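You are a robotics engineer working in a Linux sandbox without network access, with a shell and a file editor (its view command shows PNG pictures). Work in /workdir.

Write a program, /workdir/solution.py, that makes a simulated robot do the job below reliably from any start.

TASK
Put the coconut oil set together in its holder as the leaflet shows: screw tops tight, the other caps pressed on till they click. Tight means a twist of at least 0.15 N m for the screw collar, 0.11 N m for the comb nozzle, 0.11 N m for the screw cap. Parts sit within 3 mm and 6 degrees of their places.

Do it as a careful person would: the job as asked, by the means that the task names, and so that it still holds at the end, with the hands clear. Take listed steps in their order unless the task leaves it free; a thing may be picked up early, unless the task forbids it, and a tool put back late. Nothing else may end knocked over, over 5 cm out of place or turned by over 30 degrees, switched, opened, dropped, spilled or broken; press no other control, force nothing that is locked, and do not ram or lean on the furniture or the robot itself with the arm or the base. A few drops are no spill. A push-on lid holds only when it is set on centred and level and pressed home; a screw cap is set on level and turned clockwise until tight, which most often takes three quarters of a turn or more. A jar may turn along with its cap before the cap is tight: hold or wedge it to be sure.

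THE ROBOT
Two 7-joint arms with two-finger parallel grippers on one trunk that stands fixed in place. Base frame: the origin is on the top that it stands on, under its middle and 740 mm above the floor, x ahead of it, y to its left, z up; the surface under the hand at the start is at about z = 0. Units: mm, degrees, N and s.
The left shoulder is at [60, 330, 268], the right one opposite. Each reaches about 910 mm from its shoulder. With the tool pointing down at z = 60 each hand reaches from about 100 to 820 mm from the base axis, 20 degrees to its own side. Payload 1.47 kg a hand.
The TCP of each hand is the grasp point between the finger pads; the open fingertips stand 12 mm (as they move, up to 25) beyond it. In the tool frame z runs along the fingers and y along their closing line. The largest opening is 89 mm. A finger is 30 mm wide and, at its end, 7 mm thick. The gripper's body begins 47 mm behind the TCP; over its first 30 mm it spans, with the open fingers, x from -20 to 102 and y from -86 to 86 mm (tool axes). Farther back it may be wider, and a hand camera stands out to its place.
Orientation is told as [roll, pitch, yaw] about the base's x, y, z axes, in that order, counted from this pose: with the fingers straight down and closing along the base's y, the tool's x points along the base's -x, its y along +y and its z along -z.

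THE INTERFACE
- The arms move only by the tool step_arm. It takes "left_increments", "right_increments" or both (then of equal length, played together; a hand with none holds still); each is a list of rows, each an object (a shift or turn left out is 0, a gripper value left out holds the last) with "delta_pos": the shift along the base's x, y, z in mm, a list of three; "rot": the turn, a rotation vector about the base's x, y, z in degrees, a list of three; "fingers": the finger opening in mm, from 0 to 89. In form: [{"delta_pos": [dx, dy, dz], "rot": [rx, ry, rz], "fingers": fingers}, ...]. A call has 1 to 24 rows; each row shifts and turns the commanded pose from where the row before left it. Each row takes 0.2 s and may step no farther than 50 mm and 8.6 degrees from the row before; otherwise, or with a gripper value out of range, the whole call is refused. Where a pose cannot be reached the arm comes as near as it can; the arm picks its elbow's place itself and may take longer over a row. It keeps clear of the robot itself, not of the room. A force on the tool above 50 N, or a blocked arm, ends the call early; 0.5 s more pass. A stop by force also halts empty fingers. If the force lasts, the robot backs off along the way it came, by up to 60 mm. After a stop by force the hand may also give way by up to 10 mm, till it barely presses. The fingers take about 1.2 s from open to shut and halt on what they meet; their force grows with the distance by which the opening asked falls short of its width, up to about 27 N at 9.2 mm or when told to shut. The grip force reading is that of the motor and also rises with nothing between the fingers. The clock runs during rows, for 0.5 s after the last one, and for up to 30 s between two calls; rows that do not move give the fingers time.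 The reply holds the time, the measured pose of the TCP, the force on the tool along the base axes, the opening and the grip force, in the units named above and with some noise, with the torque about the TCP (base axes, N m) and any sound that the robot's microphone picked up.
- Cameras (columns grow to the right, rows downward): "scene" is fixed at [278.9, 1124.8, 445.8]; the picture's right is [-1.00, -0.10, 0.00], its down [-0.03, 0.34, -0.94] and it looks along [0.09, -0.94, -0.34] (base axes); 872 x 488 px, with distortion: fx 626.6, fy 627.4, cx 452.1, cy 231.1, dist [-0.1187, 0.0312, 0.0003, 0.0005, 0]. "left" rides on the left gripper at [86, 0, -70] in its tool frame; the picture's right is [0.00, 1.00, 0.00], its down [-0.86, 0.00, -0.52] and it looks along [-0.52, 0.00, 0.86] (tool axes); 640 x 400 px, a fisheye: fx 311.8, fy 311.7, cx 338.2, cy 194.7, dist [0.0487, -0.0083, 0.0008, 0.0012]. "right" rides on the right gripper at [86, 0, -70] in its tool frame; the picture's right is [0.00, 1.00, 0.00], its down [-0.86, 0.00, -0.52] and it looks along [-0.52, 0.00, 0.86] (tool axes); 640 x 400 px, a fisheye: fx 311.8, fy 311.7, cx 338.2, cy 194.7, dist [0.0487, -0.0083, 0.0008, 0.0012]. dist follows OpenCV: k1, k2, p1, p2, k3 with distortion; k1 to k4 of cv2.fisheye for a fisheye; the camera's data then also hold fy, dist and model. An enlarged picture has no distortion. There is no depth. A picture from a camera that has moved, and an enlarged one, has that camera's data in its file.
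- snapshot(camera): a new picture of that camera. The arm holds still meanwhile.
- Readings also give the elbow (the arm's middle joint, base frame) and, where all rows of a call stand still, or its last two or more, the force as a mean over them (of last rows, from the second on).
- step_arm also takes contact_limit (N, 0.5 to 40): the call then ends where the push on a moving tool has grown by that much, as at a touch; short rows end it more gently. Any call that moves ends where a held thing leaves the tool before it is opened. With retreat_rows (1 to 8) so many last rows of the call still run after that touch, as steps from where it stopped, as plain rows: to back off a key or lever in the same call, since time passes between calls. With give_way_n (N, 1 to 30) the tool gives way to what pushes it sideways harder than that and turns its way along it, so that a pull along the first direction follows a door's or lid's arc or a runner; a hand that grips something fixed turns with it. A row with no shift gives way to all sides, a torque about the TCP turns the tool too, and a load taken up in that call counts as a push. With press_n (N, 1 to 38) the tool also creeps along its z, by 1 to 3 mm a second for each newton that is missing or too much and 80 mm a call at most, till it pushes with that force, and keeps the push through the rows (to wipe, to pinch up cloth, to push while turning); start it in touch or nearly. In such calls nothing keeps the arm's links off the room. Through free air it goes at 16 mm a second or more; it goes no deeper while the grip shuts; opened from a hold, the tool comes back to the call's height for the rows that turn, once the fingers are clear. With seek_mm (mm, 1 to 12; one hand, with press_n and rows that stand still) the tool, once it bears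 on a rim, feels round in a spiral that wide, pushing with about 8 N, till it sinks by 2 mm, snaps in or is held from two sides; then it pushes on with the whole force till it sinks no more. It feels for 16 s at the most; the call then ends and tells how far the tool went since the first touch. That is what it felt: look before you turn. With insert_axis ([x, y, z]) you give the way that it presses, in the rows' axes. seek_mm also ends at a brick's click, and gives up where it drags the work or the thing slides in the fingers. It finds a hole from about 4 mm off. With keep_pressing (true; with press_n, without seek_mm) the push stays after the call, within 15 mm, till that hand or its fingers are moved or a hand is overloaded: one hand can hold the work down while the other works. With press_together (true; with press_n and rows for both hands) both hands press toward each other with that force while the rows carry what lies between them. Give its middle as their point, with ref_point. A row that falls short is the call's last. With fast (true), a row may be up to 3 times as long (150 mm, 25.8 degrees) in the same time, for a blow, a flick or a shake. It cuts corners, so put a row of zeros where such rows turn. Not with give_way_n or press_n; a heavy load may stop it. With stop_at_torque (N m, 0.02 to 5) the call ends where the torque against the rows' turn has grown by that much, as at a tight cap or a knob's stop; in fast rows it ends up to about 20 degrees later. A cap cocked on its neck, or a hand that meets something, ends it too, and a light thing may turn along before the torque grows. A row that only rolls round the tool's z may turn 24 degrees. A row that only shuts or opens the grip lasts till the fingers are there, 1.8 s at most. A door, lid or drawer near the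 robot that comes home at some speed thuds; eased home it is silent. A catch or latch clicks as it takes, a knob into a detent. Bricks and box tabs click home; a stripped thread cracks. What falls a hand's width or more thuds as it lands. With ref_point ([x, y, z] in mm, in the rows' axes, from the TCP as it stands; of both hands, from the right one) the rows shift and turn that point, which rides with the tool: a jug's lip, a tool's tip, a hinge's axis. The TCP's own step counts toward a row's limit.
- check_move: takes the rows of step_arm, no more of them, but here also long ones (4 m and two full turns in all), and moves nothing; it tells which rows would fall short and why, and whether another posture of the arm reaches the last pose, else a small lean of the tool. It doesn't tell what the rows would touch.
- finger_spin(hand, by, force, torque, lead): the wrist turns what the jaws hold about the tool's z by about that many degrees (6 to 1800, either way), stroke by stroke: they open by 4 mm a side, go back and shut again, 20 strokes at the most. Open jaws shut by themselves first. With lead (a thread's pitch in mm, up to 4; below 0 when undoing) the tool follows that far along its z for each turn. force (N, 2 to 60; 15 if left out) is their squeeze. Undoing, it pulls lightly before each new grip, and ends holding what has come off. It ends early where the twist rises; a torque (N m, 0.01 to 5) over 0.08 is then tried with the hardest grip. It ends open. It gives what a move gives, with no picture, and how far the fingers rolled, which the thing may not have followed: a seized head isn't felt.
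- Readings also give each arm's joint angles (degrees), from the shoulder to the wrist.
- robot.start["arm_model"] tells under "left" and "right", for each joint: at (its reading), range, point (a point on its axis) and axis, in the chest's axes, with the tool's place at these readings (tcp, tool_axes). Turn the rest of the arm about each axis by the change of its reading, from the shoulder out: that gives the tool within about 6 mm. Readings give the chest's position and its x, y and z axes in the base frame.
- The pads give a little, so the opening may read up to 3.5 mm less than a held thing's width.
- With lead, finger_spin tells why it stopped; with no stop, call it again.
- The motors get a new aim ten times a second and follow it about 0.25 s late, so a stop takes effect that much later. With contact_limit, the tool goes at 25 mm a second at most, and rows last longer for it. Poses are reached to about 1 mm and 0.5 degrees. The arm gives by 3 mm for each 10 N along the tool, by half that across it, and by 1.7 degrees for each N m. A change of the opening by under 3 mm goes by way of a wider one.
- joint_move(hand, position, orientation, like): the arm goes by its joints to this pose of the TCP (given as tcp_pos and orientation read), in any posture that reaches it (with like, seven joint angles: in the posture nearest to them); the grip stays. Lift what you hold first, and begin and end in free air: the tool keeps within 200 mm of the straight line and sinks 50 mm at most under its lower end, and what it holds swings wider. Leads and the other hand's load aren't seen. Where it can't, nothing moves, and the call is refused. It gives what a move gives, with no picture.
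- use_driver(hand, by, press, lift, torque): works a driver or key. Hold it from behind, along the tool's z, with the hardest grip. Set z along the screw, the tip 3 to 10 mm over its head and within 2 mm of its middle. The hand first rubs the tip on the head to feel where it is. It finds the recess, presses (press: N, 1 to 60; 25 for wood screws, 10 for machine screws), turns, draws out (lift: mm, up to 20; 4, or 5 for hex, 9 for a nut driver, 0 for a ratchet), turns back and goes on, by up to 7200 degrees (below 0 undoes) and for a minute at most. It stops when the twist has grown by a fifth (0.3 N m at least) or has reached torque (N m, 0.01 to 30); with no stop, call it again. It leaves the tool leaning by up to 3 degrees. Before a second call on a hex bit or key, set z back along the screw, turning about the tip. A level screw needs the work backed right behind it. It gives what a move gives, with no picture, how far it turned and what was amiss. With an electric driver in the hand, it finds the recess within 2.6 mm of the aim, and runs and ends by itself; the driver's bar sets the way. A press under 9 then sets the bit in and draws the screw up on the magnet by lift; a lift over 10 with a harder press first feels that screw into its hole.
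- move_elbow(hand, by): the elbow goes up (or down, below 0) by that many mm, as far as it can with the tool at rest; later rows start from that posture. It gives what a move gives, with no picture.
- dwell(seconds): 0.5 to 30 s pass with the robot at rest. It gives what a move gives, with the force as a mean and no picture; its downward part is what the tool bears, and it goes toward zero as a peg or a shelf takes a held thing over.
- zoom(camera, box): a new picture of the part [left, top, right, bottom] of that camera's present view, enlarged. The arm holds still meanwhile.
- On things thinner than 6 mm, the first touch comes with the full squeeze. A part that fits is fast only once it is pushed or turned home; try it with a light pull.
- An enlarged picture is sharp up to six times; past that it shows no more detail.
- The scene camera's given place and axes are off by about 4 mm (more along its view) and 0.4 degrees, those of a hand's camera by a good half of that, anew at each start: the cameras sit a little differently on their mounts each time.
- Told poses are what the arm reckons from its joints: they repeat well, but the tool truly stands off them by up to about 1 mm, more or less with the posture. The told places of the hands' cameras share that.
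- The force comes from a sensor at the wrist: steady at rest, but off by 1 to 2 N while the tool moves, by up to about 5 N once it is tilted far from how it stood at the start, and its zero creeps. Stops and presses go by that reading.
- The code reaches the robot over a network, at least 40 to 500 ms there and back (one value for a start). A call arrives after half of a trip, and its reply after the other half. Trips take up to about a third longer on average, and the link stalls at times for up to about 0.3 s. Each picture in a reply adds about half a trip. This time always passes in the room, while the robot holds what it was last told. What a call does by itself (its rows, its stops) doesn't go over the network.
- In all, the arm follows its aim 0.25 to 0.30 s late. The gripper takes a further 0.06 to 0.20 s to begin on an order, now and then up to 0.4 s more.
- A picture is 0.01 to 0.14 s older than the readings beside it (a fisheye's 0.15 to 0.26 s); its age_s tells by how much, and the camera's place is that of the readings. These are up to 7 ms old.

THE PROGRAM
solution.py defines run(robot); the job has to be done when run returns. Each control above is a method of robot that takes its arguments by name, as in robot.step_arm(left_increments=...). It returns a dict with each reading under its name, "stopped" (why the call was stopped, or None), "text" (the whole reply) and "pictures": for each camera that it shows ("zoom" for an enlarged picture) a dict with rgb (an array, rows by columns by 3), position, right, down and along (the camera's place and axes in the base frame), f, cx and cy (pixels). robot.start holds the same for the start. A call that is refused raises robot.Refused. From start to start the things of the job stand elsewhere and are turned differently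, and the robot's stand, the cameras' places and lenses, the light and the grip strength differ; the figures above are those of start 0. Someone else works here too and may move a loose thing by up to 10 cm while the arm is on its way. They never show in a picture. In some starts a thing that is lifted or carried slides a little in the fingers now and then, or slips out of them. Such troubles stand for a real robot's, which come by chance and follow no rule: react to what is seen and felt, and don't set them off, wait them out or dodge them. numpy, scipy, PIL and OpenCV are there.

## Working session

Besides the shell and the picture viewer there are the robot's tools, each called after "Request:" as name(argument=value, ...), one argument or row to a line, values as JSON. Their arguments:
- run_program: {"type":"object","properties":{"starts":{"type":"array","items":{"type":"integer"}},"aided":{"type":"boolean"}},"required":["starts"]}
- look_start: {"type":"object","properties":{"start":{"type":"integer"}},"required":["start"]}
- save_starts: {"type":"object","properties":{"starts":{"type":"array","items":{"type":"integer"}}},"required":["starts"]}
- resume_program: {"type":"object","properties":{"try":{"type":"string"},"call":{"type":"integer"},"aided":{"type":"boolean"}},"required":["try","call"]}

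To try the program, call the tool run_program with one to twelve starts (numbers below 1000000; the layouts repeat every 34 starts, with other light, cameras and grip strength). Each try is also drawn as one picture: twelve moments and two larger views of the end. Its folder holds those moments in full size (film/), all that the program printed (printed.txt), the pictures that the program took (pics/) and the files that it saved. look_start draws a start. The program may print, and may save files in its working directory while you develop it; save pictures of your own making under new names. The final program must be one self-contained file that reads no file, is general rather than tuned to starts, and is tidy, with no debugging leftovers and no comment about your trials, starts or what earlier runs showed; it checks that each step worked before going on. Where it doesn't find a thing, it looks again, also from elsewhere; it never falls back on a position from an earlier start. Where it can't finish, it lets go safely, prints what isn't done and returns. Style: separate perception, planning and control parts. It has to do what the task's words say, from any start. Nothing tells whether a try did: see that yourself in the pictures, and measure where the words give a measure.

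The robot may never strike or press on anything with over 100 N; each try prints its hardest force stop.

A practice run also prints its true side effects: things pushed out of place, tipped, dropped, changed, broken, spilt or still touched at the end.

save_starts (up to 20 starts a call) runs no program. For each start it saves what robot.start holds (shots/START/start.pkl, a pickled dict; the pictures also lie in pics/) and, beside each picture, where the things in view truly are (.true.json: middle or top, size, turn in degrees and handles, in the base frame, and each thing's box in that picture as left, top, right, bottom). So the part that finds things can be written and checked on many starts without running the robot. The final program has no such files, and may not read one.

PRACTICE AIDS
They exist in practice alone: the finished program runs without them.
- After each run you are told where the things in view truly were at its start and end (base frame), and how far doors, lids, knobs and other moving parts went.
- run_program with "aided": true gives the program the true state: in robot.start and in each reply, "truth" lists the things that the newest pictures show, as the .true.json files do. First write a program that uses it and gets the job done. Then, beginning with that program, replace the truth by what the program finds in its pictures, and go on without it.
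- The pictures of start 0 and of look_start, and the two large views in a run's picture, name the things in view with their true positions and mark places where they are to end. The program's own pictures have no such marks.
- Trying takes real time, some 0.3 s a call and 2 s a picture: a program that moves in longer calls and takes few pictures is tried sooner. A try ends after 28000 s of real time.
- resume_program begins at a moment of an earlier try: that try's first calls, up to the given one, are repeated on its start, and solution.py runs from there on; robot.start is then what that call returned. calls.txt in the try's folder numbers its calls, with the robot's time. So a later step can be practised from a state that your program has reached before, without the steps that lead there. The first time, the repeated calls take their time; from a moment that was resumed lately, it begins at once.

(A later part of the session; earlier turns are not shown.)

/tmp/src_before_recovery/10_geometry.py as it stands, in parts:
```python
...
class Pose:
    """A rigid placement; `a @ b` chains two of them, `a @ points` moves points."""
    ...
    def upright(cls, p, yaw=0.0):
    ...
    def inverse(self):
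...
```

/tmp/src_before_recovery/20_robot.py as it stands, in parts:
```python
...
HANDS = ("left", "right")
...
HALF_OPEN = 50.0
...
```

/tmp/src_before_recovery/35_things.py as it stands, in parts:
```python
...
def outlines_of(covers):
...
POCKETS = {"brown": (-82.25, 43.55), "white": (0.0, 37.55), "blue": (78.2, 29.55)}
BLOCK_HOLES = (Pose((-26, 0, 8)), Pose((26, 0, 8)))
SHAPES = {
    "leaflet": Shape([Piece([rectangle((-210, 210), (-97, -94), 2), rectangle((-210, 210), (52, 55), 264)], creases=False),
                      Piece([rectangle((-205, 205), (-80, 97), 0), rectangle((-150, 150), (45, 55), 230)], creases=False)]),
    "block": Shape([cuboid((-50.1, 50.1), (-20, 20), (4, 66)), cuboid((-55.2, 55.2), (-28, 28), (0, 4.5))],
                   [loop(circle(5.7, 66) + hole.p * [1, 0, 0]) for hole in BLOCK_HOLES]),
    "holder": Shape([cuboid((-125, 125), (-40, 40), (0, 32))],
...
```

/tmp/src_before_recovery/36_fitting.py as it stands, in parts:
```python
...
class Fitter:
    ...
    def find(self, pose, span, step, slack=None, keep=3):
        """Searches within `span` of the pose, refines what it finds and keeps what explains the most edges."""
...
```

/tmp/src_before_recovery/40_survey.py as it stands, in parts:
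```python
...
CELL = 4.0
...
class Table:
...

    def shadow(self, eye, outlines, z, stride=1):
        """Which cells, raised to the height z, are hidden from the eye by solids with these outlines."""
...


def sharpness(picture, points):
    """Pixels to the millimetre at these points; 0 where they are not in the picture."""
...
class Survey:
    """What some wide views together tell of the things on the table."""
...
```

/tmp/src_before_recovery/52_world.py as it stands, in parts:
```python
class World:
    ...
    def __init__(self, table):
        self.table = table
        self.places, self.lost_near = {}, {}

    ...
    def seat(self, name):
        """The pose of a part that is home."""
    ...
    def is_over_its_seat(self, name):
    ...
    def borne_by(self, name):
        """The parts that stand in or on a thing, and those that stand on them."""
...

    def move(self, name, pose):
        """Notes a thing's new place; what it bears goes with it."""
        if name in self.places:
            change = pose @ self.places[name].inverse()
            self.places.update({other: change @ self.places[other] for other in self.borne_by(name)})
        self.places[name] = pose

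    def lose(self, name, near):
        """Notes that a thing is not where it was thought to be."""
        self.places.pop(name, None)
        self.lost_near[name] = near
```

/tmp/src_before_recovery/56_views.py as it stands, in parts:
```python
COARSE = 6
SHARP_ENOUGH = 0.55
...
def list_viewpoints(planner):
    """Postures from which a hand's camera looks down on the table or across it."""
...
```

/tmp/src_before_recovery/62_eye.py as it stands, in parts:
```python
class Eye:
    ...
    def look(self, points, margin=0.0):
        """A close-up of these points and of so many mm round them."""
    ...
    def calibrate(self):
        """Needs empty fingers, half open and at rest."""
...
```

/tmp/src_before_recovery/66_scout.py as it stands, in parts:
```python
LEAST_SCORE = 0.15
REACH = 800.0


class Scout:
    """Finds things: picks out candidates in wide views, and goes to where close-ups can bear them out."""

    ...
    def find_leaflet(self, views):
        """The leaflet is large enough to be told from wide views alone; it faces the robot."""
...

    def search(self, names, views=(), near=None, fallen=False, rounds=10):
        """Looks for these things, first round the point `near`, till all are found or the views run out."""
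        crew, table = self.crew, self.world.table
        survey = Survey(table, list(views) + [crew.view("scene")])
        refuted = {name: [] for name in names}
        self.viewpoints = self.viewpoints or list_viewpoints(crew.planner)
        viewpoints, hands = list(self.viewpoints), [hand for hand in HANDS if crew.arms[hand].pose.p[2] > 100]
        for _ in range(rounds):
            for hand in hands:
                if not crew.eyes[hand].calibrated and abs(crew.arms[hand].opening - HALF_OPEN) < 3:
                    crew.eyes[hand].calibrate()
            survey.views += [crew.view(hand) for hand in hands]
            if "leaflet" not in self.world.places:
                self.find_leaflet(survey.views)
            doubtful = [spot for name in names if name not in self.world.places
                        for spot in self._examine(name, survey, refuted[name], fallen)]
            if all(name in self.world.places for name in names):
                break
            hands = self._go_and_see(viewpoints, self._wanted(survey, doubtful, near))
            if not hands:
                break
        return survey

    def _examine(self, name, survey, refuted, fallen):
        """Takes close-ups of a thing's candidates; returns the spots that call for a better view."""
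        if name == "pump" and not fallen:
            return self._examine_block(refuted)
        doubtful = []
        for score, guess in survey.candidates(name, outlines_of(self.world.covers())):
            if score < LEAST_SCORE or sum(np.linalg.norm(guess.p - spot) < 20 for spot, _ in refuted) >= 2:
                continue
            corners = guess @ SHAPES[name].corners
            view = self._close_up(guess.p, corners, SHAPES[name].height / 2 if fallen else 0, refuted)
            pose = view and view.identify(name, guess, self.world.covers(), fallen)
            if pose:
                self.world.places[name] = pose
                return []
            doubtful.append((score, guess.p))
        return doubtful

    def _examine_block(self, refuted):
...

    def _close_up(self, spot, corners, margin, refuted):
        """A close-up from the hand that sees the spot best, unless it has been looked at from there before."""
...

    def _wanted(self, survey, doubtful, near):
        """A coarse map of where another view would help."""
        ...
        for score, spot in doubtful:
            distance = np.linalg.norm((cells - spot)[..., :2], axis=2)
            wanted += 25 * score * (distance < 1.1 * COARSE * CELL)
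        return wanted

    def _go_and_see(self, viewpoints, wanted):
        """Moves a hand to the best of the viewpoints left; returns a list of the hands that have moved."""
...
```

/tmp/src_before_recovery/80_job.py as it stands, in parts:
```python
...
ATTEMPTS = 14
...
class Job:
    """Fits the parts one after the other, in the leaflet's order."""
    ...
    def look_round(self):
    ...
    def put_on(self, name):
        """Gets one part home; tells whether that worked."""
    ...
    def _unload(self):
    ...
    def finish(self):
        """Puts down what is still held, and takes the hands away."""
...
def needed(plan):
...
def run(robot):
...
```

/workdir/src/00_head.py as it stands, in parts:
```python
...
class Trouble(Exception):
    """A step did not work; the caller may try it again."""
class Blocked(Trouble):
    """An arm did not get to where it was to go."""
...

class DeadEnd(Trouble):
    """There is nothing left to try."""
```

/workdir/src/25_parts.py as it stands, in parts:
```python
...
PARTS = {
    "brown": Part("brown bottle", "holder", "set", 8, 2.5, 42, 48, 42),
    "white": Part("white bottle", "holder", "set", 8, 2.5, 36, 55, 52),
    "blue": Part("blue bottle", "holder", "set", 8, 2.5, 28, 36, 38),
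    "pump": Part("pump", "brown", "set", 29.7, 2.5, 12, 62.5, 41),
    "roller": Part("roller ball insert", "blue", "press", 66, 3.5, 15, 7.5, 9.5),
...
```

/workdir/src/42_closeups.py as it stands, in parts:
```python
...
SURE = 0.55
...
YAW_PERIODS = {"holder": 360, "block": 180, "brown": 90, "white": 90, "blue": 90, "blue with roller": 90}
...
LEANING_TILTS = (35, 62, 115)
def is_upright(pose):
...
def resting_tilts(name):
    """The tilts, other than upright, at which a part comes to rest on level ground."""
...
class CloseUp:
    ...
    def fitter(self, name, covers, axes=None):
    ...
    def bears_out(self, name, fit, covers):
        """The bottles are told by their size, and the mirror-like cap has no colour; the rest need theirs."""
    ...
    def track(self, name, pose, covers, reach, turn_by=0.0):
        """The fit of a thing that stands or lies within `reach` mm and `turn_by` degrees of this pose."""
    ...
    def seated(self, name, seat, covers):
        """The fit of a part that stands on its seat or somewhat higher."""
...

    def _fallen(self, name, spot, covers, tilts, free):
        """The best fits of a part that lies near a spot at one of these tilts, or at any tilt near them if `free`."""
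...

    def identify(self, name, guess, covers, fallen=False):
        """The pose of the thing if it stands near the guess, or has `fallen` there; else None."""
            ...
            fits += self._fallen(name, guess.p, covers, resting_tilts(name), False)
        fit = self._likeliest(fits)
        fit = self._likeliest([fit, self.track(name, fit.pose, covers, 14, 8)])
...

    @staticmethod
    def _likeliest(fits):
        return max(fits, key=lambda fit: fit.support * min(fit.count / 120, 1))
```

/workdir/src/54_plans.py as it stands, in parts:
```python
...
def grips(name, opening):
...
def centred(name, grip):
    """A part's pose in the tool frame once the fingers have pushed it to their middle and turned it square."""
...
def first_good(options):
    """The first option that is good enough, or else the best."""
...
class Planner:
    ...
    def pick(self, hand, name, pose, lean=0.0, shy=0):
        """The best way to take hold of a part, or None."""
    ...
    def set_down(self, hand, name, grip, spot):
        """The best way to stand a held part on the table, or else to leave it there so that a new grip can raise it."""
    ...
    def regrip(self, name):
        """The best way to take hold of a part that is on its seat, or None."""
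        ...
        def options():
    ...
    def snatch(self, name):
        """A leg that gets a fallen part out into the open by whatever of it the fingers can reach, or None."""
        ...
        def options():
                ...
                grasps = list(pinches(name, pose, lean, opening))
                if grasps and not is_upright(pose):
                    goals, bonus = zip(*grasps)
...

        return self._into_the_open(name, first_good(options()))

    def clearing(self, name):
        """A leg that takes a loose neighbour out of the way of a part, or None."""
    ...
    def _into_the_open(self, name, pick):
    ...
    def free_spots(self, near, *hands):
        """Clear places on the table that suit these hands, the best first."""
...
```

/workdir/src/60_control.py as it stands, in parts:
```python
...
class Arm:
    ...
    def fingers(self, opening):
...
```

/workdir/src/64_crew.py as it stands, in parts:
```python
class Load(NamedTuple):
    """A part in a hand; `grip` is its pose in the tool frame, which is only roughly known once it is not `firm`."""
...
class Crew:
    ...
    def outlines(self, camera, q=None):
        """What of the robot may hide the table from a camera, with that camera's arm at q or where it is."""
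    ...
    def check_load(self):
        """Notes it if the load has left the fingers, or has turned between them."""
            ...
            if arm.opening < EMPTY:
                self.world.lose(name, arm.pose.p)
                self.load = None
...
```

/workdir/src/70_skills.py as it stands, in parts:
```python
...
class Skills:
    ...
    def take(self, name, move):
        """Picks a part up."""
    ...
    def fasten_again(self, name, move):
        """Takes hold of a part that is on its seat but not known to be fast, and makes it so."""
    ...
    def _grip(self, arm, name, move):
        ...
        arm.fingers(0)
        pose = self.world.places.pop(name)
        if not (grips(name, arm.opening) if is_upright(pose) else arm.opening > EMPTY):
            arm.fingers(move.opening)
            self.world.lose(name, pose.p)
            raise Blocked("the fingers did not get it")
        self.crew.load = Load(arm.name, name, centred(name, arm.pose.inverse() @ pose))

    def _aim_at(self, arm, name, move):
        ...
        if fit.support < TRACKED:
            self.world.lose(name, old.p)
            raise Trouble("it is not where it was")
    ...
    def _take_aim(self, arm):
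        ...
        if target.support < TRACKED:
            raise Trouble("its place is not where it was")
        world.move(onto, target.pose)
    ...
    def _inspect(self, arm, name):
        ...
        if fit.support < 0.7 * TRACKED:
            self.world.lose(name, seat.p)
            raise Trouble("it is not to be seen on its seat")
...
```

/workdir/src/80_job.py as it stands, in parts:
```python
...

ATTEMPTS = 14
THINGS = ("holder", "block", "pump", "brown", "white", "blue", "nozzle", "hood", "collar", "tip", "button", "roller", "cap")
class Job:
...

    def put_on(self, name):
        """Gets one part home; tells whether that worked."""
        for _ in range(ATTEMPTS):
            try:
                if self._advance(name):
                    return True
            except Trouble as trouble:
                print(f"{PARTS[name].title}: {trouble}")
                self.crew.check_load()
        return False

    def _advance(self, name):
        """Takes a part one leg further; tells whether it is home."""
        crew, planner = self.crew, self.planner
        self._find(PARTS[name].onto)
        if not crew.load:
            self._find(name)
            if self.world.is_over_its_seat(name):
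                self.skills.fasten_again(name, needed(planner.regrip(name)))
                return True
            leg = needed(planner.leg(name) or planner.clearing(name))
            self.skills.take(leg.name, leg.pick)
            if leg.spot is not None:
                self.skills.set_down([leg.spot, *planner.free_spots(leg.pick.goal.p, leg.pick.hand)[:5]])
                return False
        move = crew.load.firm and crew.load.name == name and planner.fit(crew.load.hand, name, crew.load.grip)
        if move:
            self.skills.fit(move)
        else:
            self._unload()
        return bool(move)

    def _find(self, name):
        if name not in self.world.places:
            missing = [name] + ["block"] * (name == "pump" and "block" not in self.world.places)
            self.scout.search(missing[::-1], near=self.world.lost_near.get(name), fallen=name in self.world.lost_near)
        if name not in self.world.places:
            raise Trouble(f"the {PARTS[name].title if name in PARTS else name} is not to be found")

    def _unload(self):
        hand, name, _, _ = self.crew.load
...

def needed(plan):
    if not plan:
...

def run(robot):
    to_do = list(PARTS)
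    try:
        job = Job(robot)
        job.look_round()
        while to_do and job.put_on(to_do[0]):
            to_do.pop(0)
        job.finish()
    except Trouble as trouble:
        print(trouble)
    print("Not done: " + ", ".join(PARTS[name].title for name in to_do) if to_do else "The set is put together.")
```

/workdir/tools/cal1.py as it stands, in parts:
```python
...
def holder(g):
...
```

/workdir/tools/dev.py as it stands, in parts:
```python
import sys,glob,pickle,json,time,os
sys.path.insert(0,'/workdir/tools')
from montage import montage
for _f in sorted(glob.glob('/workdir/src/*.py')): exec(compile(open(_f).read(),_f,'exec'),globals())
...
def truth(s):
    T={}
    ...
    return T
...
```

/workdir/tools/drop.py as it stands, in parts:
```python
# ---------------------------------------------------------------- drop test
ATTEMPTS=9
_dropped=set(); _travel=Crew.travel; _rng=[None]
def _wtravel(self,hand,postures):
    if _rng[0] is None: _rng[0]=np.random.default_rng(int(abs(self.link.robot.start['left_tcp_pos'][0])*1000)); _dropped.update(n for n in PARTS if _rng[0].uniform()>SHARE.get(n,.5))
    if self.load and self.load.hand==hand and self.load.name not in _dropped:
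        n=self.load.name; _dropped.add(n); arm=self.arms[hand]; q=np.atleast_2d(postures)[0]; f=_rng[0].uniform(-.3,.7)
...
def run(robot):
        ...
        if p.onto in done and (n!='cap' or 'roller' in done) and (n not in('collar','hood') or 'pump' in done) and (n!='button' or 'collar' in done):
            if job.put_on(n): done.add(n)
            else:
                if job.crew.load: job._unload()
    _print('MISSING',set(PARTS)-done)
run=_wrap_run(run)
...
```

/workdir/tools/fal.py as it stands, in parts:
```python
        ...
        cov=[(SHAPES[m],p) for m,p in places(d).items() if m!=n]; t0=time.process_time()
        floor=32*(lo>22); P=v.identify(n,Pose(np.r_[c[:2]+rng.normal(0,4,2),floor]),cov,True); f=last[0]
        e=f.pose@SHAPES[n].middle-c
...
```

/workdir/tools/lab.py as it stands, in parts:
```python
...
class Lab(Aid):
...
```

```bash
cd /workdir && python3 - <<'EOF'
import sys
sys.path.insert(0,'/workdir/tools'); from ed import *
f='src/66_scout.py'
sub(f,'''REACH = 800.0
''','''REACH = 800.0
HOLDER_TOP = [(x, y, 32) for x in range(-105, 106, 42) for y in (-22, 22)]
''')
cut(f,'    def search(self','    def _close_up(','''    def search(self, names, views=(), near=None, fallen=False, rounds=10):
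        """Looks for these things, first round the point `near`, till all are found or the views run out."""
        crew, table = self.crew, self.world.table
        survey = Survey(table, list(views) + [crew.view("scene")])
        refuted = {name: [] for name in names}
        self.viewpoints = self.viewpoints or list_viewpoints(crew.planner)
        viewpoints, hands = list(self.viewpoints), [hand for hand in HANDS if crew.arms[hand].pose.p[2] > 100]
        for done in range(rounds):
            for hand in hands:
                if not crew.eyes[hand].calibrated and abs(crew.arms[hand].opening - HALF_OPEN) < 3:
                    crew.eyes[hand].calibrate()
            survey.views += [crew.view(hand) for hand in hands]
            if "leaflet" not in self.world.places:
                self.find_leaflet(survey.views)
            doubtful = [spot for name in names if name not in self.world.places
                        for spot in self._examine(name, self._guesses(name, survey, fallen, done >= 3), refuted[name])]
            if all(name in self.world.places for name in names):
                break
            hands = self._go_and_see(viewpoints, self._wanted(survey, doubtful, near))
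            if not hands:
                break

    def _guesses(self, name, survey, fallen, thorough):
        """Where a thing may be. The pump stands in the block; a fallen part may also be on its seat or on the holder."""
        places, guesses = self.world.places, []
        if name != "pump" or fallen:
            candidates = survey.candidates(name, outlines_of(self.world.covers()))
            guesses += [Guess(score, pose, "fallen" if fallen else "standing") for score, pose in candidates if score > LEAST_SCORE]
        if name == "pump" and "block" in places:
            guesses += [Guess(0.25, places["block"] @ hole, "held") for hole in BLOCK_HOLES]
        if fallen and PARTS[name].onto in places:
            guesses.append(Guess(0.1 + 0.2 * thorough, self.world.seat(name), "held"))
        if fallen and thorough and "holder" in places:
            guesses += [Guess(0.1, places["holder"] @ Pose(spot), "fallen") for spot in HOLDER_TOP]
        return guesses

    def _examine(self, name, guesses, refuted):
        """Takes close-ups of the guesses; returns the scores and spots of those that call for a better view."""
        doubtful, covers = [], self.world.covers()
        for score, guess, state in guesses:
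            corners = guess @ SHAPES[name].corners
            if state == "held":
                corners = corners[corners[:, 2] > corners[:, 2].max() - 26]
            spot = np.r_[guess.p[:2], corners[:, 2].min()]
            if sum(np.linalg.norm(spot - at) < 20 for at, _ in refuted) >= 2 + (state == "held"):
                continue
            view = self._close_up(spot, corners, SHAPES[name].height / 2 * (state == "fallen"), refuted)
            pose = view and view.identify(name, guess, covers, state)
            if pose:
                self.world.places[name] = pose
                return []
            doubtful.append((score, spot))
        return doubtful

''')
sub(f,'''class Scout:''','''class Guess(NamedTuple):
    """Where a thing may be: "standing" or "fallen" on level ground, or "held" upright by another thing."""

    score: float
    pose: Pose
    state: str


class Scout:''')
f='src/42_closeups.py'
cut(f,'    def identify(self','        fit = self._likeliest(fits)','''    def identify(self, name, guess, covers, state):
        """The pose of the thing if it is near the guess, "standing", "held" or perhaps "fallen"; else None."""
        fallen = state == "fallen"
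        if state == "held":
            fit = self.fitter(name, covers).find(guess, (5, 5, 3, 0, 0, 0), 0.7, (5, 5, 3, 0, 0, 2 * (name in POCKETS)))
            return fit.pose if self.bears_out(name, fit, covers) else None
        if name in ("holder", "block"):
            fits = [self.track(name, guess @ Pose.upright((0, 0, 0), yaw), covers, 16, 8) for yaw in range(0, YAW_PERIODS[name], 180)]
        else:
            fits = [self.track(name, Pose.upright(guess.p, yaw), covers, 14, 15) for yaw in range(0, YAW_PERIODS.get(name, 1), 30)]
        if fallen:
            fits += self._fallen(name, guess.p, covers, resting_tilts(name), False)
''')
EOF
python3 - <<'EOF'
import sys; sys.path.insert(0,'/workdir/tools')
from dev import *
c=SHAPES['pump'].corners[-200:]; print(c[:,2].min(),c[:,2].max(), len(SHAPES['pump'].corners))
EOF
grep -h "bears pump" runs/029*/log.txt runs/027*/log.txt | cut -c1-150 | head -20
```

```text
59.0 83.0 576
   bears pump _examine_block<_examine<search True sup 0.56/125 col 1.00 tilt 0 at[230.7  39.1   8. ] true[-0.3 -0.9  0. ]
   bears pump _examine_block<_examine<search False sup 0.21/112 col 0.08 tilt 0 at[135.3 -54.4   8. ] true[-24.7 -23.4   0. ]
   bears pump _examine_block<_examine<search False sup 0.27/127 col 0.00 tilt 0 at[130.2 -66.1   8. ] true[-29.8 -35.1   0. ]
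   bears pump _examine_block<_examine<search False sup 0.11/126 col 0.10 tilt 0 at[168.3 -21.7   8. ] true[8.3 9.3 0. ]
   bears pump _examine_block<_examine<search False sup 0.22/122 col 0.69 tilt 0 at[160.3 -24.    8. ] true[0.3 7.  0. ]
   bears pump _examine_block<_examine<search False sup 0.18/120 col 0.59 tilt 0 at[163.1 -28.8   8. ] true[3.1 2.2 0. ]
   bears pump _examine_block<_examine<search False sup 0.14/118 col 0.45 tilt 0 at[162.7 -28.4   8. ] true[2.7 2.6 0. ]
   bears pump _examine_block<_examine<search False sup 0.23/118 col 0.00 tilt 0 at[125.4 -55.1   8. ] true[-34.6 -24.1   0. ]
   bears pump _examine_block<_examine<search False sup 0.15/118 col 0.67 tilt 0 at[161.4 -26.4   8. ] true[1.4 4.6 0. ]
   bears pump _examine_block<_examine<search False sup 0.11/128 col 0.10 tilt 0 at[165.5 -18.9   8. ] true[ 5.5 12.1  0. ]
   bears pump _examine_block<_examine<search False sup 0.23/122 col 0.71 tilt 0 at[160.4 -24.7   8. ] true[0.4 6.3 0. ]
   bears pump _examine_block<_examine<search False sup 0.11/122 col 0.52 tilt 0 at[163.2 -28.7   8. ] true[3.2 2.3 0. ]
   bears pump _examine_block<_examine<search False sup 0.21/109 col 0.09 tilt 0 at[136.3 -54.9   8. ] true[-23.7 -23.9   0. ]
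   bears pump _examine_block<_examine<search False sup 0.19/119 col 0.60 tilt 0 at[163.2 -29.    8. ] true[3.2 2.  0. ]
   bears pump _examine_block<_examine<search False sup 0.13/116 col 0.43 tilt 0 at[160.3 -20.4   8. ] true[ 0.3 10.6  0. ]
   bears pump _examine_block<_examine<search False sup 0.18/119 col 0.75 tilt 0 at[165.1 -26.9   8. ] true[5.1 4.1 0. ]
   bears pump _examine_block<_examine<search False sup 0.13/127 col 0.61 tilt 0 at[163. -30.   8.] true[3. 1. 0.]
   bears pump _examine_block<_examine<search False sup 0.14/122 col 0.66 tilt 0 at[163.4 -28.6   8. ] true[3.4 2.4 0. ]
   bears pump _examine_block<_examine<search False sup 0.32/112 col 0.96 tilt 0 at[158.9 -28.    8. ] true[-1.1  3.   0. ]
   bears pump _examine_block<_examine<search False sup 0.20/119 col 0.54 tilt 0 at[163.1 -28.9   8. ] true[3.1 2.1 0. ]
```

```bash
cd /workdir && grep -c "bears pump.*False" runs/02[4-9]*/log.txt runs/030*/log.txt | grep -v ":0"; grep "bears pump\|bears block" runs/029_start16/log.txt | cut -c1-150 | (head -5; echo ...; tail -6)
```

```text
runs/029_start16/log.txt:27
runs/030_start24/log.txt:1
runs/030_start26/log.txt:1
runs/030_start28/log.txt:2
runs/030_start32/log.txt:9
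   bears block identify<_examine<search True sup 0.43/251 col 0.91 tilt 0 at[148.5 -40.7   0. ]
   bears pump _examine_block<_examine<search False sup 0.21/112 col 0.08 tilt 0 at[135.3 -54.4   8. ] true[-24.7 -23.4   0. ]
   bears pump _examine_block<_examine<search False sup 0.27/127 col 0.00 tilt 0 at[130.2 -66.1   8. ] true[-29.8 -35.1   0. ]
   bears pump _examine_block<_examine<search False sup 0.11/126 col 0.10 tilt 0 at[168.3 -21.7   8. ] true[8.3 9.3 0. ]
   bears pump _examine_block<_examine<search False sup 0.22/122 col 0.69 tilt 0 at[160.3 -24.    8. ] true[0.3 7.  0. ]
...
```

```bash
cd /workdir && python3 - <<'EOF'
import sys
sys.path.insert(0,'/workdir/tools'); from ed import *
f='src/66_scout.py'
sub(f,'''"""Where a thing may be: "standing" or "fallen" on level ground, or "held" upright by another thing."""''','''"""Where a thing may be, and whether it would be "standing", "fallen" or "seated" there."""''')
sub(f,'places["block"] @ hole, "held")','places["block"] @ hole, "standing")')
sub(f,'self.world.seat(name), "held")','self.world.seat(name), "seated")')
cut(f,'    def _examine(self','    def _wanted(','''    def _examine(self, name, guesses, refuted):
        """Takes close-ups of the guesses; returns the scores and spots of those that call for a better view."""
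        doubtful = []
        for score, guess, state in guesses:
            if sum(np.linalg.norm(guess.p - spot) < 20 for spot, _ in refuted) >= (3 if guess.p[2] else 2):
                continue
            view = self._close_up(guess.p, guess @ SHAPES[name].corners, SHAPES[name].height / 2 * (state == "fallen"), refuted)
            pose = view and view.identify(name, guess, self.world.covers(), state)
            if pose:
                self.world.places[name] = pose
                return []
            doubtful.append((score, guess.p))
        return doubtful

    def _close_up(self, spot, corners, margin, refuted):
        """A close-up from the hand that sees the spot best, unless it has been looked at from there before."""
        table, known = self.world.table, [] if spot[2] else outlines_of(self.world.covers())
        probes = corners[::max(1, len(corners) // 40)]

        def quality(hand):
            camera = self.crew.eyes[hand].camera()
            hidden = ndimage.binary_dilation(table.shadow(camera.pose.p, self.crew.outlines(hand) + known, spot[2] + 8), iterations=3)
            seen_before = any(np.linalg.norm(spot - at) < 20 and np.linalg.norm(camera.pose.p - eye) < 50 for at, eye in refuted)
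            return 0.0 if hidden[table.cell(spot)] or seen_before else np.percentile(sharpness(camera, probes), 25)

        best, hand = max((quality(hand), hand) for hand in HANDS)
        if best < SHARP_ENOUGH:
            return None
        view = self.crew.eyes[hand].look(corners, 22 + margin)
        refuted.append((spot, view.picture.pose.p))
        return view

''')
sub(f,'''            distance = np.linalg.norm((cells - spot)[..., :2], axis=2)
            wanted += 25 * score * (distance < 1.1 * COARSE * CELL)
''','''            round_it = np.linalg.norm((cells - spot)[..., :2], axis=2) < (90 if spot[2] else 1.1 * COARSE * CELL)
            wanted += 100 * score * round_it / max(round_it.sum(), 1)
''')
sub('src/40_survey.py','''    def shadow(self''','''    def cell(self, point):
        """The index of the cell under a point."""
        index = ((self.pose.inverse() @ point)[:2] + self.half) / CELL
        return tuple(np.clip(index, 0, np.array(self.cells.shape[:2]) - 1).astype(int))

    def shadow(self''')
f='src/42_closeups.py'
cut(f,'    def identify(self','    @staticmethod\n    def _likeliest','''    def _standing(self, name, guess, covers):
        """The best fits of a thing that stands near the guess, turned in all the ways that can be told apart."""
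        if name in PARTS:
            return [self.track(name, Pose.upright(guess.p, yaw), covers, 14, 15) for yaw in range(0, YAW_PERIODS.get(name, 1), 30)]
        return [self.track(name, guess @ Pose.upright((0, 0, 0), yaw), covers, 16, 8) for yaw in range(0, YAW_PERIODS[name], 180)]

    def identify(self, name, guess, covers, state):
        """The pose of the thing if it is "seated" at the guess, or "standing" or perhaps "fallen" near it; else None."""
        if state == "seated":
            fit = self.seated(name, guess, covers)
        else:
            fits = self._standing(name, guess, covers)
            fit = self._likeliest(fits + (self._fallen(name, guess.p, covers, resting_tilts(name)) if state == "fallen" else []))
            fit = self._likeliest([fit, self.track(name, fit.pose, covers, 14, 8)])
        if state == "fallen" and fit.support < SURE + 0.15:
            leaning = self._likeliest(self._fallen(name, guess.p, covers, resting_tilts(name)[:1] + LEANING_TILTS, free=True))
            fit = leaning if leaning.support > max(fit.support + 0.08, SURE - 0.05) else fit
        return fit.pose if self.bears_out(name, fit, covers) else None

''')
sub(f,'def _fallen(self, name, spot, covers, tilts, free):','def _fallen(self, name, spot, covers, tilts, free=False):')
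sub('tools/fal.py',"cov,True)","cov,'fallen')")
f='src/80_job.py'
sub(f,'ATTEMPTS = 14','ATTEMPTS = 24')
cut(f,'    def put_on(self','    def _unload(','''    def put_on(self, name):
        """Gets one part home."""
        for _ in range(ATTEMPTS):
            try:
                if self._advance(name):
                    return
            except Trouble as trouble:
                print(f"{PARTS[name].title}: {trouble}")
                self.crew.check_load()
        raise DeadEnd(f"the {PARTS[name].title} does not get home")

    def _advance(self, name):
        """Takes a part one leg further; tells whether it is home."""
        crew, planner = self.crew, self.planner
        self._find(PARTS[name].onto)
        if not crew.load:
            self._find(name)
            if self.world.is_over_its_seat(name):
                self.skills.fasten_again(name, self._needed(name, planner.regrip(name)))
                return True
            leg = self._needed(name, planner.leg(name) or planner.snatch(name) or planner.clearing(name))
            self.skills.take(leg.name, leg.pick)
            if leg.spot is not None:
                self.skills.set_down([leg.spot, *planner.free_spots(leg.pick.goal.p, leg.pick.hand)[:5]])
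                return False
        move = crew.load.firm and crew.load.name == name and planner.fit(crew.load.hand, name, crew.load.grip)
        if move:
            self.skills.fit(move)
        else:
            self._unload()
        return bool(move)

    def _needed(self, name, plan):
        """Without a plan for a part, the next attempt starts afresh with a new look at it."""
        if not plan:
            self.planner.failures.clear()
            self.world.lose(name, self.world.places[name].p)
            raise Trouble("no arm can get at it")
        return plan

    def _find(self, name):
        """Looks for a thing whose place is not known: round where it was lost, and then everywhere."""
        world = self.world
        for near in (world.lost_near.get(name), None, None):
            if name not in world.places:
                missing = ["block"] * (name == "pump" and "block" not in world.places) + [name]
                self.scout.search(missing, near=near, fallen=name in PARTS and name in world.lost_near)
                world.lost_near.setdefault(name, None)
        if name not in world.places:
            raise DeadEnd(f"the {PARTS[name].title if name in PARTS else name} is not to be found")

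''')
cut(f,'def needed(plan)',None,'''def run(robot):
    job, to_do = None, list(PARTS)
    try:
        job = Job(robot)
        job.look_round()
        while to_do:
            job.put_on(to_do[0])
            to_do.pop(0)
    except (Trouble, DeadEnd) as trouble:
        print(f"Giving up: {trouble}")
    if job:
        job.finish()
    print("Not done: " + ", ".join(PARTS[name].title for name in to_do) if to_do else "The set is put together.")
''')
sub('src/00_head.py','class DeadEnd(Trouble):','class DeadEnd(Exception):')
EOF
grep -n "def _guesses" -A14 src/66_scout.py
```

```text
56:    def _guesses(self, name, survey, fallen, thorough):
57-        """Where a thing may be. The pump stands in the block; a fallen part may also be on its seat or on the holder."""
58-        places, guesses = self.world.places, []
59-        if name != "pump" or fallen:
60-            candidates = survey.candidates(name, outlines_of(self.world.covers()))
61-            guesses += [Guess(score, pose, "fallen" if fallen else "standing") for score, pose in candidates if score > LEAST_SCORE]
62-        if name == "pump" and "block" in places:
63-            guesses += [Guess(0.25, places["block"] @ hole, "standing") for hole in BLOCK_HOLES]
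64-        if fallen and PARTS[name].onto in places:
65-            guesses.append(Guess(0.1 + 0.2 * thorough, self.world.seat(name), "seated"))
66-        if fallen and thorough and "holder" in places:
67-            guesses += [Guess(0.1, places["holder"] @ Pose(spot), "fallen") for spot in HOLDER_TOP]
68-        return guesses
69-
70-    def _examine(self, name, guesses, refuted):
```

```bash
cd /workdir && grep -h "TRUTH moved \(holder\|leaflet\)" runs/*/log.txt | head; for r in runs/02[3-9]*/log.txt runs/030*/log.txt; do python3 - "$r" <<'EOF'
import sys,re
import numpy as np
n=0
for l in open(sys.argv[1]):
    m=re.match(r'(\d+) (\d+)s',l)
    if m: n=m.group(1); last=l[:70]
    m=re.match(r'\s+TRUTH moved (\w+) \[(.*?)\] -> \[(.*?)\]',l)
    if m:
        a,b=(np.array(x.split(),float) for x in m.group(2,3))
        if abs(a[2]-b[2])<.6 and a[2]<55 and np.linalg.norm(a-b)>15 and np.linalg.norm(a-b)<105: print(sys.argv[1][5:-8],n,m.group(1),round(np.linalg.norm(a-b)),last[:60])
EOF
done 2>&1 | grep -v "^030_start\(26\|30\).*roller" | head -30
```

```text
024_start0 119 cap 67 119 196s joint l joints<_reach<travel p[327.1 187.1 155.2] o
024_start1 129 roller 59 129 225s joint r joints<_reach<travel p[173.8 180.7 153.1] o
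024_start5 375 hood 64 375 598s joint r joints<_reach<travel p[170.8 266.8 162. ] o
024_start5 376 hood 35 376 599s step_ r line<_hovering<__enter__ p[171.  267.4  79.
027_start13 160 cap 78 160 0s zoom r look<_look_at<_grip pic43

027_start15 306 cap 50 306 641s joint l joints<_reach<travel p[-176.2  119.9  155.5
027_start15 307 cap 43 307 643s step_ l line<_hovering<__enter__ p[-119.4   64.1   
027_start9 158 collar 50 158 277s joint r joints<_reach<travel p[116.3  58.3 152.5] o
029_start11 156 cap 61 156 256s joint l joints<_reach<travel p[332.6  33.4 154.6] o
029_start16 463 button 80 463 757s joint l joints<_reach<travel p[ 162.5 -200.6  149.9
029_start21 241 collar 78 241 456s joint l joints<_reach<travel p[ 428.8 -173.6  149.5
029_start25 148 cap 51 148 282s joint r joints<_reach<travel p[  35.3 -443.6  158.5
030_start31 113 button 85 113 210s joint r joints<_reach<travel p[ 471.5 -192.8  149.4
```

```bash
cd /workdir && python3 - <<'EOF'
import sys
sys.path.insert(0,'/workdir/tools'); from ed import *
f='src/52_world.py'
sub(f,'self.places, self.lost_near = {}, {}','self.places, self.lost = {}, {}')
cut(f,'    def move(self',None,'''    def move(self, name, pose):
        """Notes a thing's new place; what it bears goes with it."""
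        change = pose @ self.places.setdefault(name, self.lost.pop(name, pose)).inverse()
        self.places.update({other: change @ self.places[other] for other in self.borne_by(name)})
        self.places[name] = pose

    def lose(self, name, last=None):
        """Notes that a thing is no longer where it last was."""
        self.lost[name] = self.places.pop(name, last)
''')
sub('src/64_crew.py','self.world.lose(name, arm.pose.p)','self.world.lose(name, arm.pose @ self.load.grip)')
f='src/70_skills.py'
sub(f,'''        pose = self.world.places.pop(name)
        if not (grips(name, arm.opening) if is_upright(pose) else arm.opening > EMPTY):
            arm.fingers(move.opening)
            self.world.lose(name, pose.p)
            raise Blocked("the fingers did not get it")
        self.crew.load = Load(arm.name, name, centred(name, arm.pose.inverse() @ pose))
''','''        if not (grips(name, arm.opening) if is_upright(self.world.places[name]) else arm.opening > EMPTY):
            arm.fingers(move.opening)
            self.world.lose(name)
            raise Blocked("the fingers did not get it")
        self.crew.load = Load(arm.name, name, centred(name, arm.pose.inverse() @ self.world.places.pop(name)))
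''')
sub(f,'self.world.lose(name, old.p)','self.world.lose(name)')
sub(f,'self.world.lose(name, seat.p)','self.world.lose(name)')
sub(f,'''            raise Trouble("its place is not where it was")''','''            world.lose("holder")
            raise Blocked("its place is not where it was")''')
f='src/66_scout.py'
cut(f,'    def _guesses(self','    def _examine(self','''    def _guesses(self, name, survey, fallen, thorough):
        """Where a thing may be. The pump stands in the block; a fallen part may also be on its seat or on the holder."""
        places, fallen = self.world.places, fallen and name in PARTS
        guesses = [Guess(0.5, self.world.lost[name], "standing")] if name in self.world.lost.keys() - PARTS else []
        if name != "pump" or fallen:
            candidates = survey.candidates(name, outlines_of(self.world.covers()))
            guesses += [Guess(score, pose, "fallen" if fallen else "standing") for score, pose in candidates if score > LEAST_SCORE]
        if name == "pump" and "block" in places:
            guesses += [Guess(0.25, places["block"] @ hole, "standing") for hole in BLOCK_HOLES]
        if fallen and PARTS[name].onto in places:
            guesses.append(Guess(0.1 + 0.2 * thorough, self.world.seat(name), "seated"))
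        if fallen and thorough and "holder" in places:
            guesses += [Guess(0.1, places["holder"] @ Pose(spot), "fallen") for spot in HOLDER_TOP]
        return guesses

''')
sub(f,'''                self.world.places[name] = pose
                return []''','''                self.world.move(name, pose)
                return []''')
sub(f,'(3 if guess.p[2] else 2)','(3 if is_raised(guess.p) else 2)')
sub(f,'[] if spot[2] else outlines_of','[] if is_raised(spot) else outlines_of')
sub(f,'(90 if spot[2] else','(90 if is_raised(spot) else')
sub(f,'''class Scout:''','''def is_raised(spot):
    """Whether a spot lies in or on another thing rather than on the table."""
    return spot[2] > 5


class Scout:''')
f='src/80_job.py'
sub(f,'self.world.lose(name, self.world.places[name].p)','self.world.lose(name)')
sub(f,'''        self._find(PARTS[name].onto)
''','''        self._find("holder")
''')
cut(f,'    def _find(self','    def _unload(','''    def _find(self, name):
        """Looks for a thing whose place is not known: round where it was lost, and then everywhere."""
        places, last = self.world.places, self.world.lost.get(name)
        for again in (False, True, True):
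            if name not in places:
                if again and name == "pump":
                    places.pop("block", None)
                missing = ["block"] * (name == "pump" and "block" not in places) + [name]
                self.scout.search(missing, near=None if again else last and last.p, fallen=again or bool(last))
        if name not in places:
            raise DeadEnd(f"the {PARTS[name].title if name in PARTS else name} is not to be found")

''')
sub('tools/drop.py','''            if job.put_on(n): done.add(n)
            else:
                if job.crew.load: job._unload()
''','''            try: job.put_on(n); done.add(n)
            except DeadEnd as e:
                print('DEADEND',e)
                with contextlib.suppress(Trouble):
                    if job.crew.load: job._unload()
''')
sub('tools/drop.py','ATTEMPTS=9','ATTEMPTS=12')
sub('tools/drop.py',"if self.load and self.load.hand==hand and self.load.name not in _dropped:","if self.load and self.load.hand==hand and self.load.name not in _dropped and _cur[0]==self.load.name:")
sub('tools/drop.py',"_rng=[None]","_rng=[None]; _cur=[None]")
sub('tools/drop.py',"            try: job.put_on(n)","            _cur[0]=n\n            try: job.put_on(n)")
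EOF
sed -n 1,200p src/80_job.py; grep -n "lost_near\|lose(" src/*
```

```text
# ======================================================================================
# The job
# ======================================================================================

ATTEMPTS = 24
THINGS = ("holder", "block", "pump", "brown", "white", "blue", "nozzle", "hood", "collar", "tip", "button", "roller", "cap")


class Job:
    """Fits the parts one after the other, in the leaflet's order."""

    def __init__(self, robot):
        self.crew = Crew(robot)
        self.world, self.planner = self.crew.world, self.crew.planner
        self.scout, self.skills = Scout(self.crew), Skills(self.crew)

    def look_round(self):
        self.scout.find_leaflet(self.crew.first_views)
        self.crew.wake()
        self.scout.search(THINGS, self.crew.first_views)

    def put_on(self, name):
        """Gets one part home."""
        for _ in range(ATTEMPTS):
            try:
                if self._advance(name):
                    return
            except Trouble as trouble:
                print(f"{PARTS[name].title}: {trouble}")
                self.crew.check_load()
        raise DeadEnd(f"the {PARTS[name].title} does not get home")

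    def _advance(self, name):
        """Takes a part one leg further; tells whether it is home."""
        crew, planner = self.crew, self.planner
        self._find("holder")
        if not crew.load:
            self._find(name)
            if self.world.is_over_its_seat(name):
                self.skills.fasten_again(name, self._needed(name, planner.regrip(name)))
                return True
            leg = self._needed(name, planner.leg(name) or planner.snatch(name) or planner.clearing(name))
            self.skills.take(leg.name, leg.pick)
            if leg.spot is not None:
                self.skills.set_down([leg.spot, *planner.free_spots(leg.pick.goal.p, leg.pick.hand)[:5]])
                return False
        move = crew.load.firm and crew.load.name == name and planner.fit(crew.load.hand, name, crew.load.grip)
        if move:
            self.skills.fit(move)
        else:
            self._unload()
        return bool(move)

    def _needed(self, name, plan):
        """Without a plan for a part, the next attempt starts afresh with a new look at it."""
        if not plan:
            self.planner.failures.clear()
            self.world.lose(name)
            raise Trouble("no arm can get at it")
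        return plan

    def _find(self, name):
        """Looks for a thing whose place is not known: round where it was lost, and then everywhere."""
        places, last = self.world.places, self.world.lost.get(name)
        for again in (False, True, True):
            if name not in places:
                if again and name == "pump":
                    places.pop("block", None)
                missing = ["block"] * (name == "pump" and "block" not in places) + [name]
                self.scout.search(missing, near=None if again else last and last.p, fallen=again or bool(last))
        if name not in places:
            raise DeadEnd(f"the {PARTS[name].title if name in PARTS else name} is not to be found")

    def _unload(self):
        hand, name, _, _ = self.crew.load
        self.skills.set_down(self.planner.free_spots(self.crew.arms[hand].pose.p, hand)[:6])

    def finish(self):
        """Puts down what is still held, and takes the hands away."""
        with contextlib.suppress(Trouble):
            if self.crew.load:
                self._unload()
        for hand in HANDS:
            with contextlib.suppress(Trouble):
                self.crew.retire(hand)


def run(robot):
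    job, to_do = None, list(PARTS)
    try:
        job = Job(robot)
        job.look_round()
        while to_do:
            job.put_on(to_do[0])
            to_do.pop(0)
    except (Trouble, DeadEnd) as trouble:
        print(f"Giving up: {trouble}")
    if job:
        job.finish()
    print("Not done: " + ", ".join(PARTS[name].title for name in to_do) if to_do else "The set is put together.")
src/52_world.py:51:    def lose(self, name, last=None):
src/64_crew.py:66:                self.world.lose(name, arm.pose @ self.load.grip)
src/70_skills.py:90:            self.world.lose(name)
src/70_skills.py:100:            self.world.lose(name)
src/70_skills.py:136:            world.lose("holder")
src/70_skills.py:283:            self.world.lose(name)
src/80_job.py:60:            self.world.lose(name)
```

```bash
cd /workdir && python3 - <<'EOF'
import sys
sys.path.insert(0,'/workdir/tools'); from ed import *
f='src/54_plans.py'
sub(f,'''                if grasps and not is_upright(pose):''','''                if grasps:''')
sub(f,'''        return self._into_the_open(name, first_good(options()))''','''        return None if is_upright(pose) else self._into_the_open(name, first_good(options()))''')
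EOF
export OMP_NUM_THREADS=1; (V=1 NEAR=1 python3 tools/lying.py 1 0 2 7 > /tmp/a.txt 2>&1 & python3 tools/fake.py 3 13 15 > /tmp/b.txt 2>&1; wait; cat /tmp/a.txt /tmp/b.txt); python3 -m pyflakes --version 2>&1 | head -1; python3 tools/build.py tools/dbg.py tools/drop.py
```

```text
0 bro:0>55>0 whi:55>0 blu:0>55>0 pum:S0>-32 rol:S0>55(4)>0 cap:S0>55>0 col^:S-15>55(5)>55>0 noz:0>48>0 tip:S15>55(5)>0 but:S15>55(4)>0 hoo^:S0>55(5)>55>0 34s
2 bro:S0>55>0 whi:0>48>0 blu:-30>0 pum:S0>0>55 rol:S0>55(4)>0 cap^:S0>55(7)>55>0 col:S0>55>0 noz:0>48>0 tip^:hoo0>FAIL[hold7,whit37] but^:S0>55(10)>55(4)>0 hoo:S0>55>0 42s
7 bro:0>48>0 whi:-15>55>0 blu:0>0>55>0 pum:0>55 rol:S0>55(4)>0 cap^:S0>55(7)>0>55>0 col:S-30>0 noz:0>0>55>0 tip^:S0>55(12)>55(5)>0 but:S0>55(4)>0 hoo:S0>55>0 39s
3 moves 37 12s
13 moves 52 14s
15 cap-put-l:10/6s moves 83 32s
python3.13: No module named pyflakes
2722 lines
```

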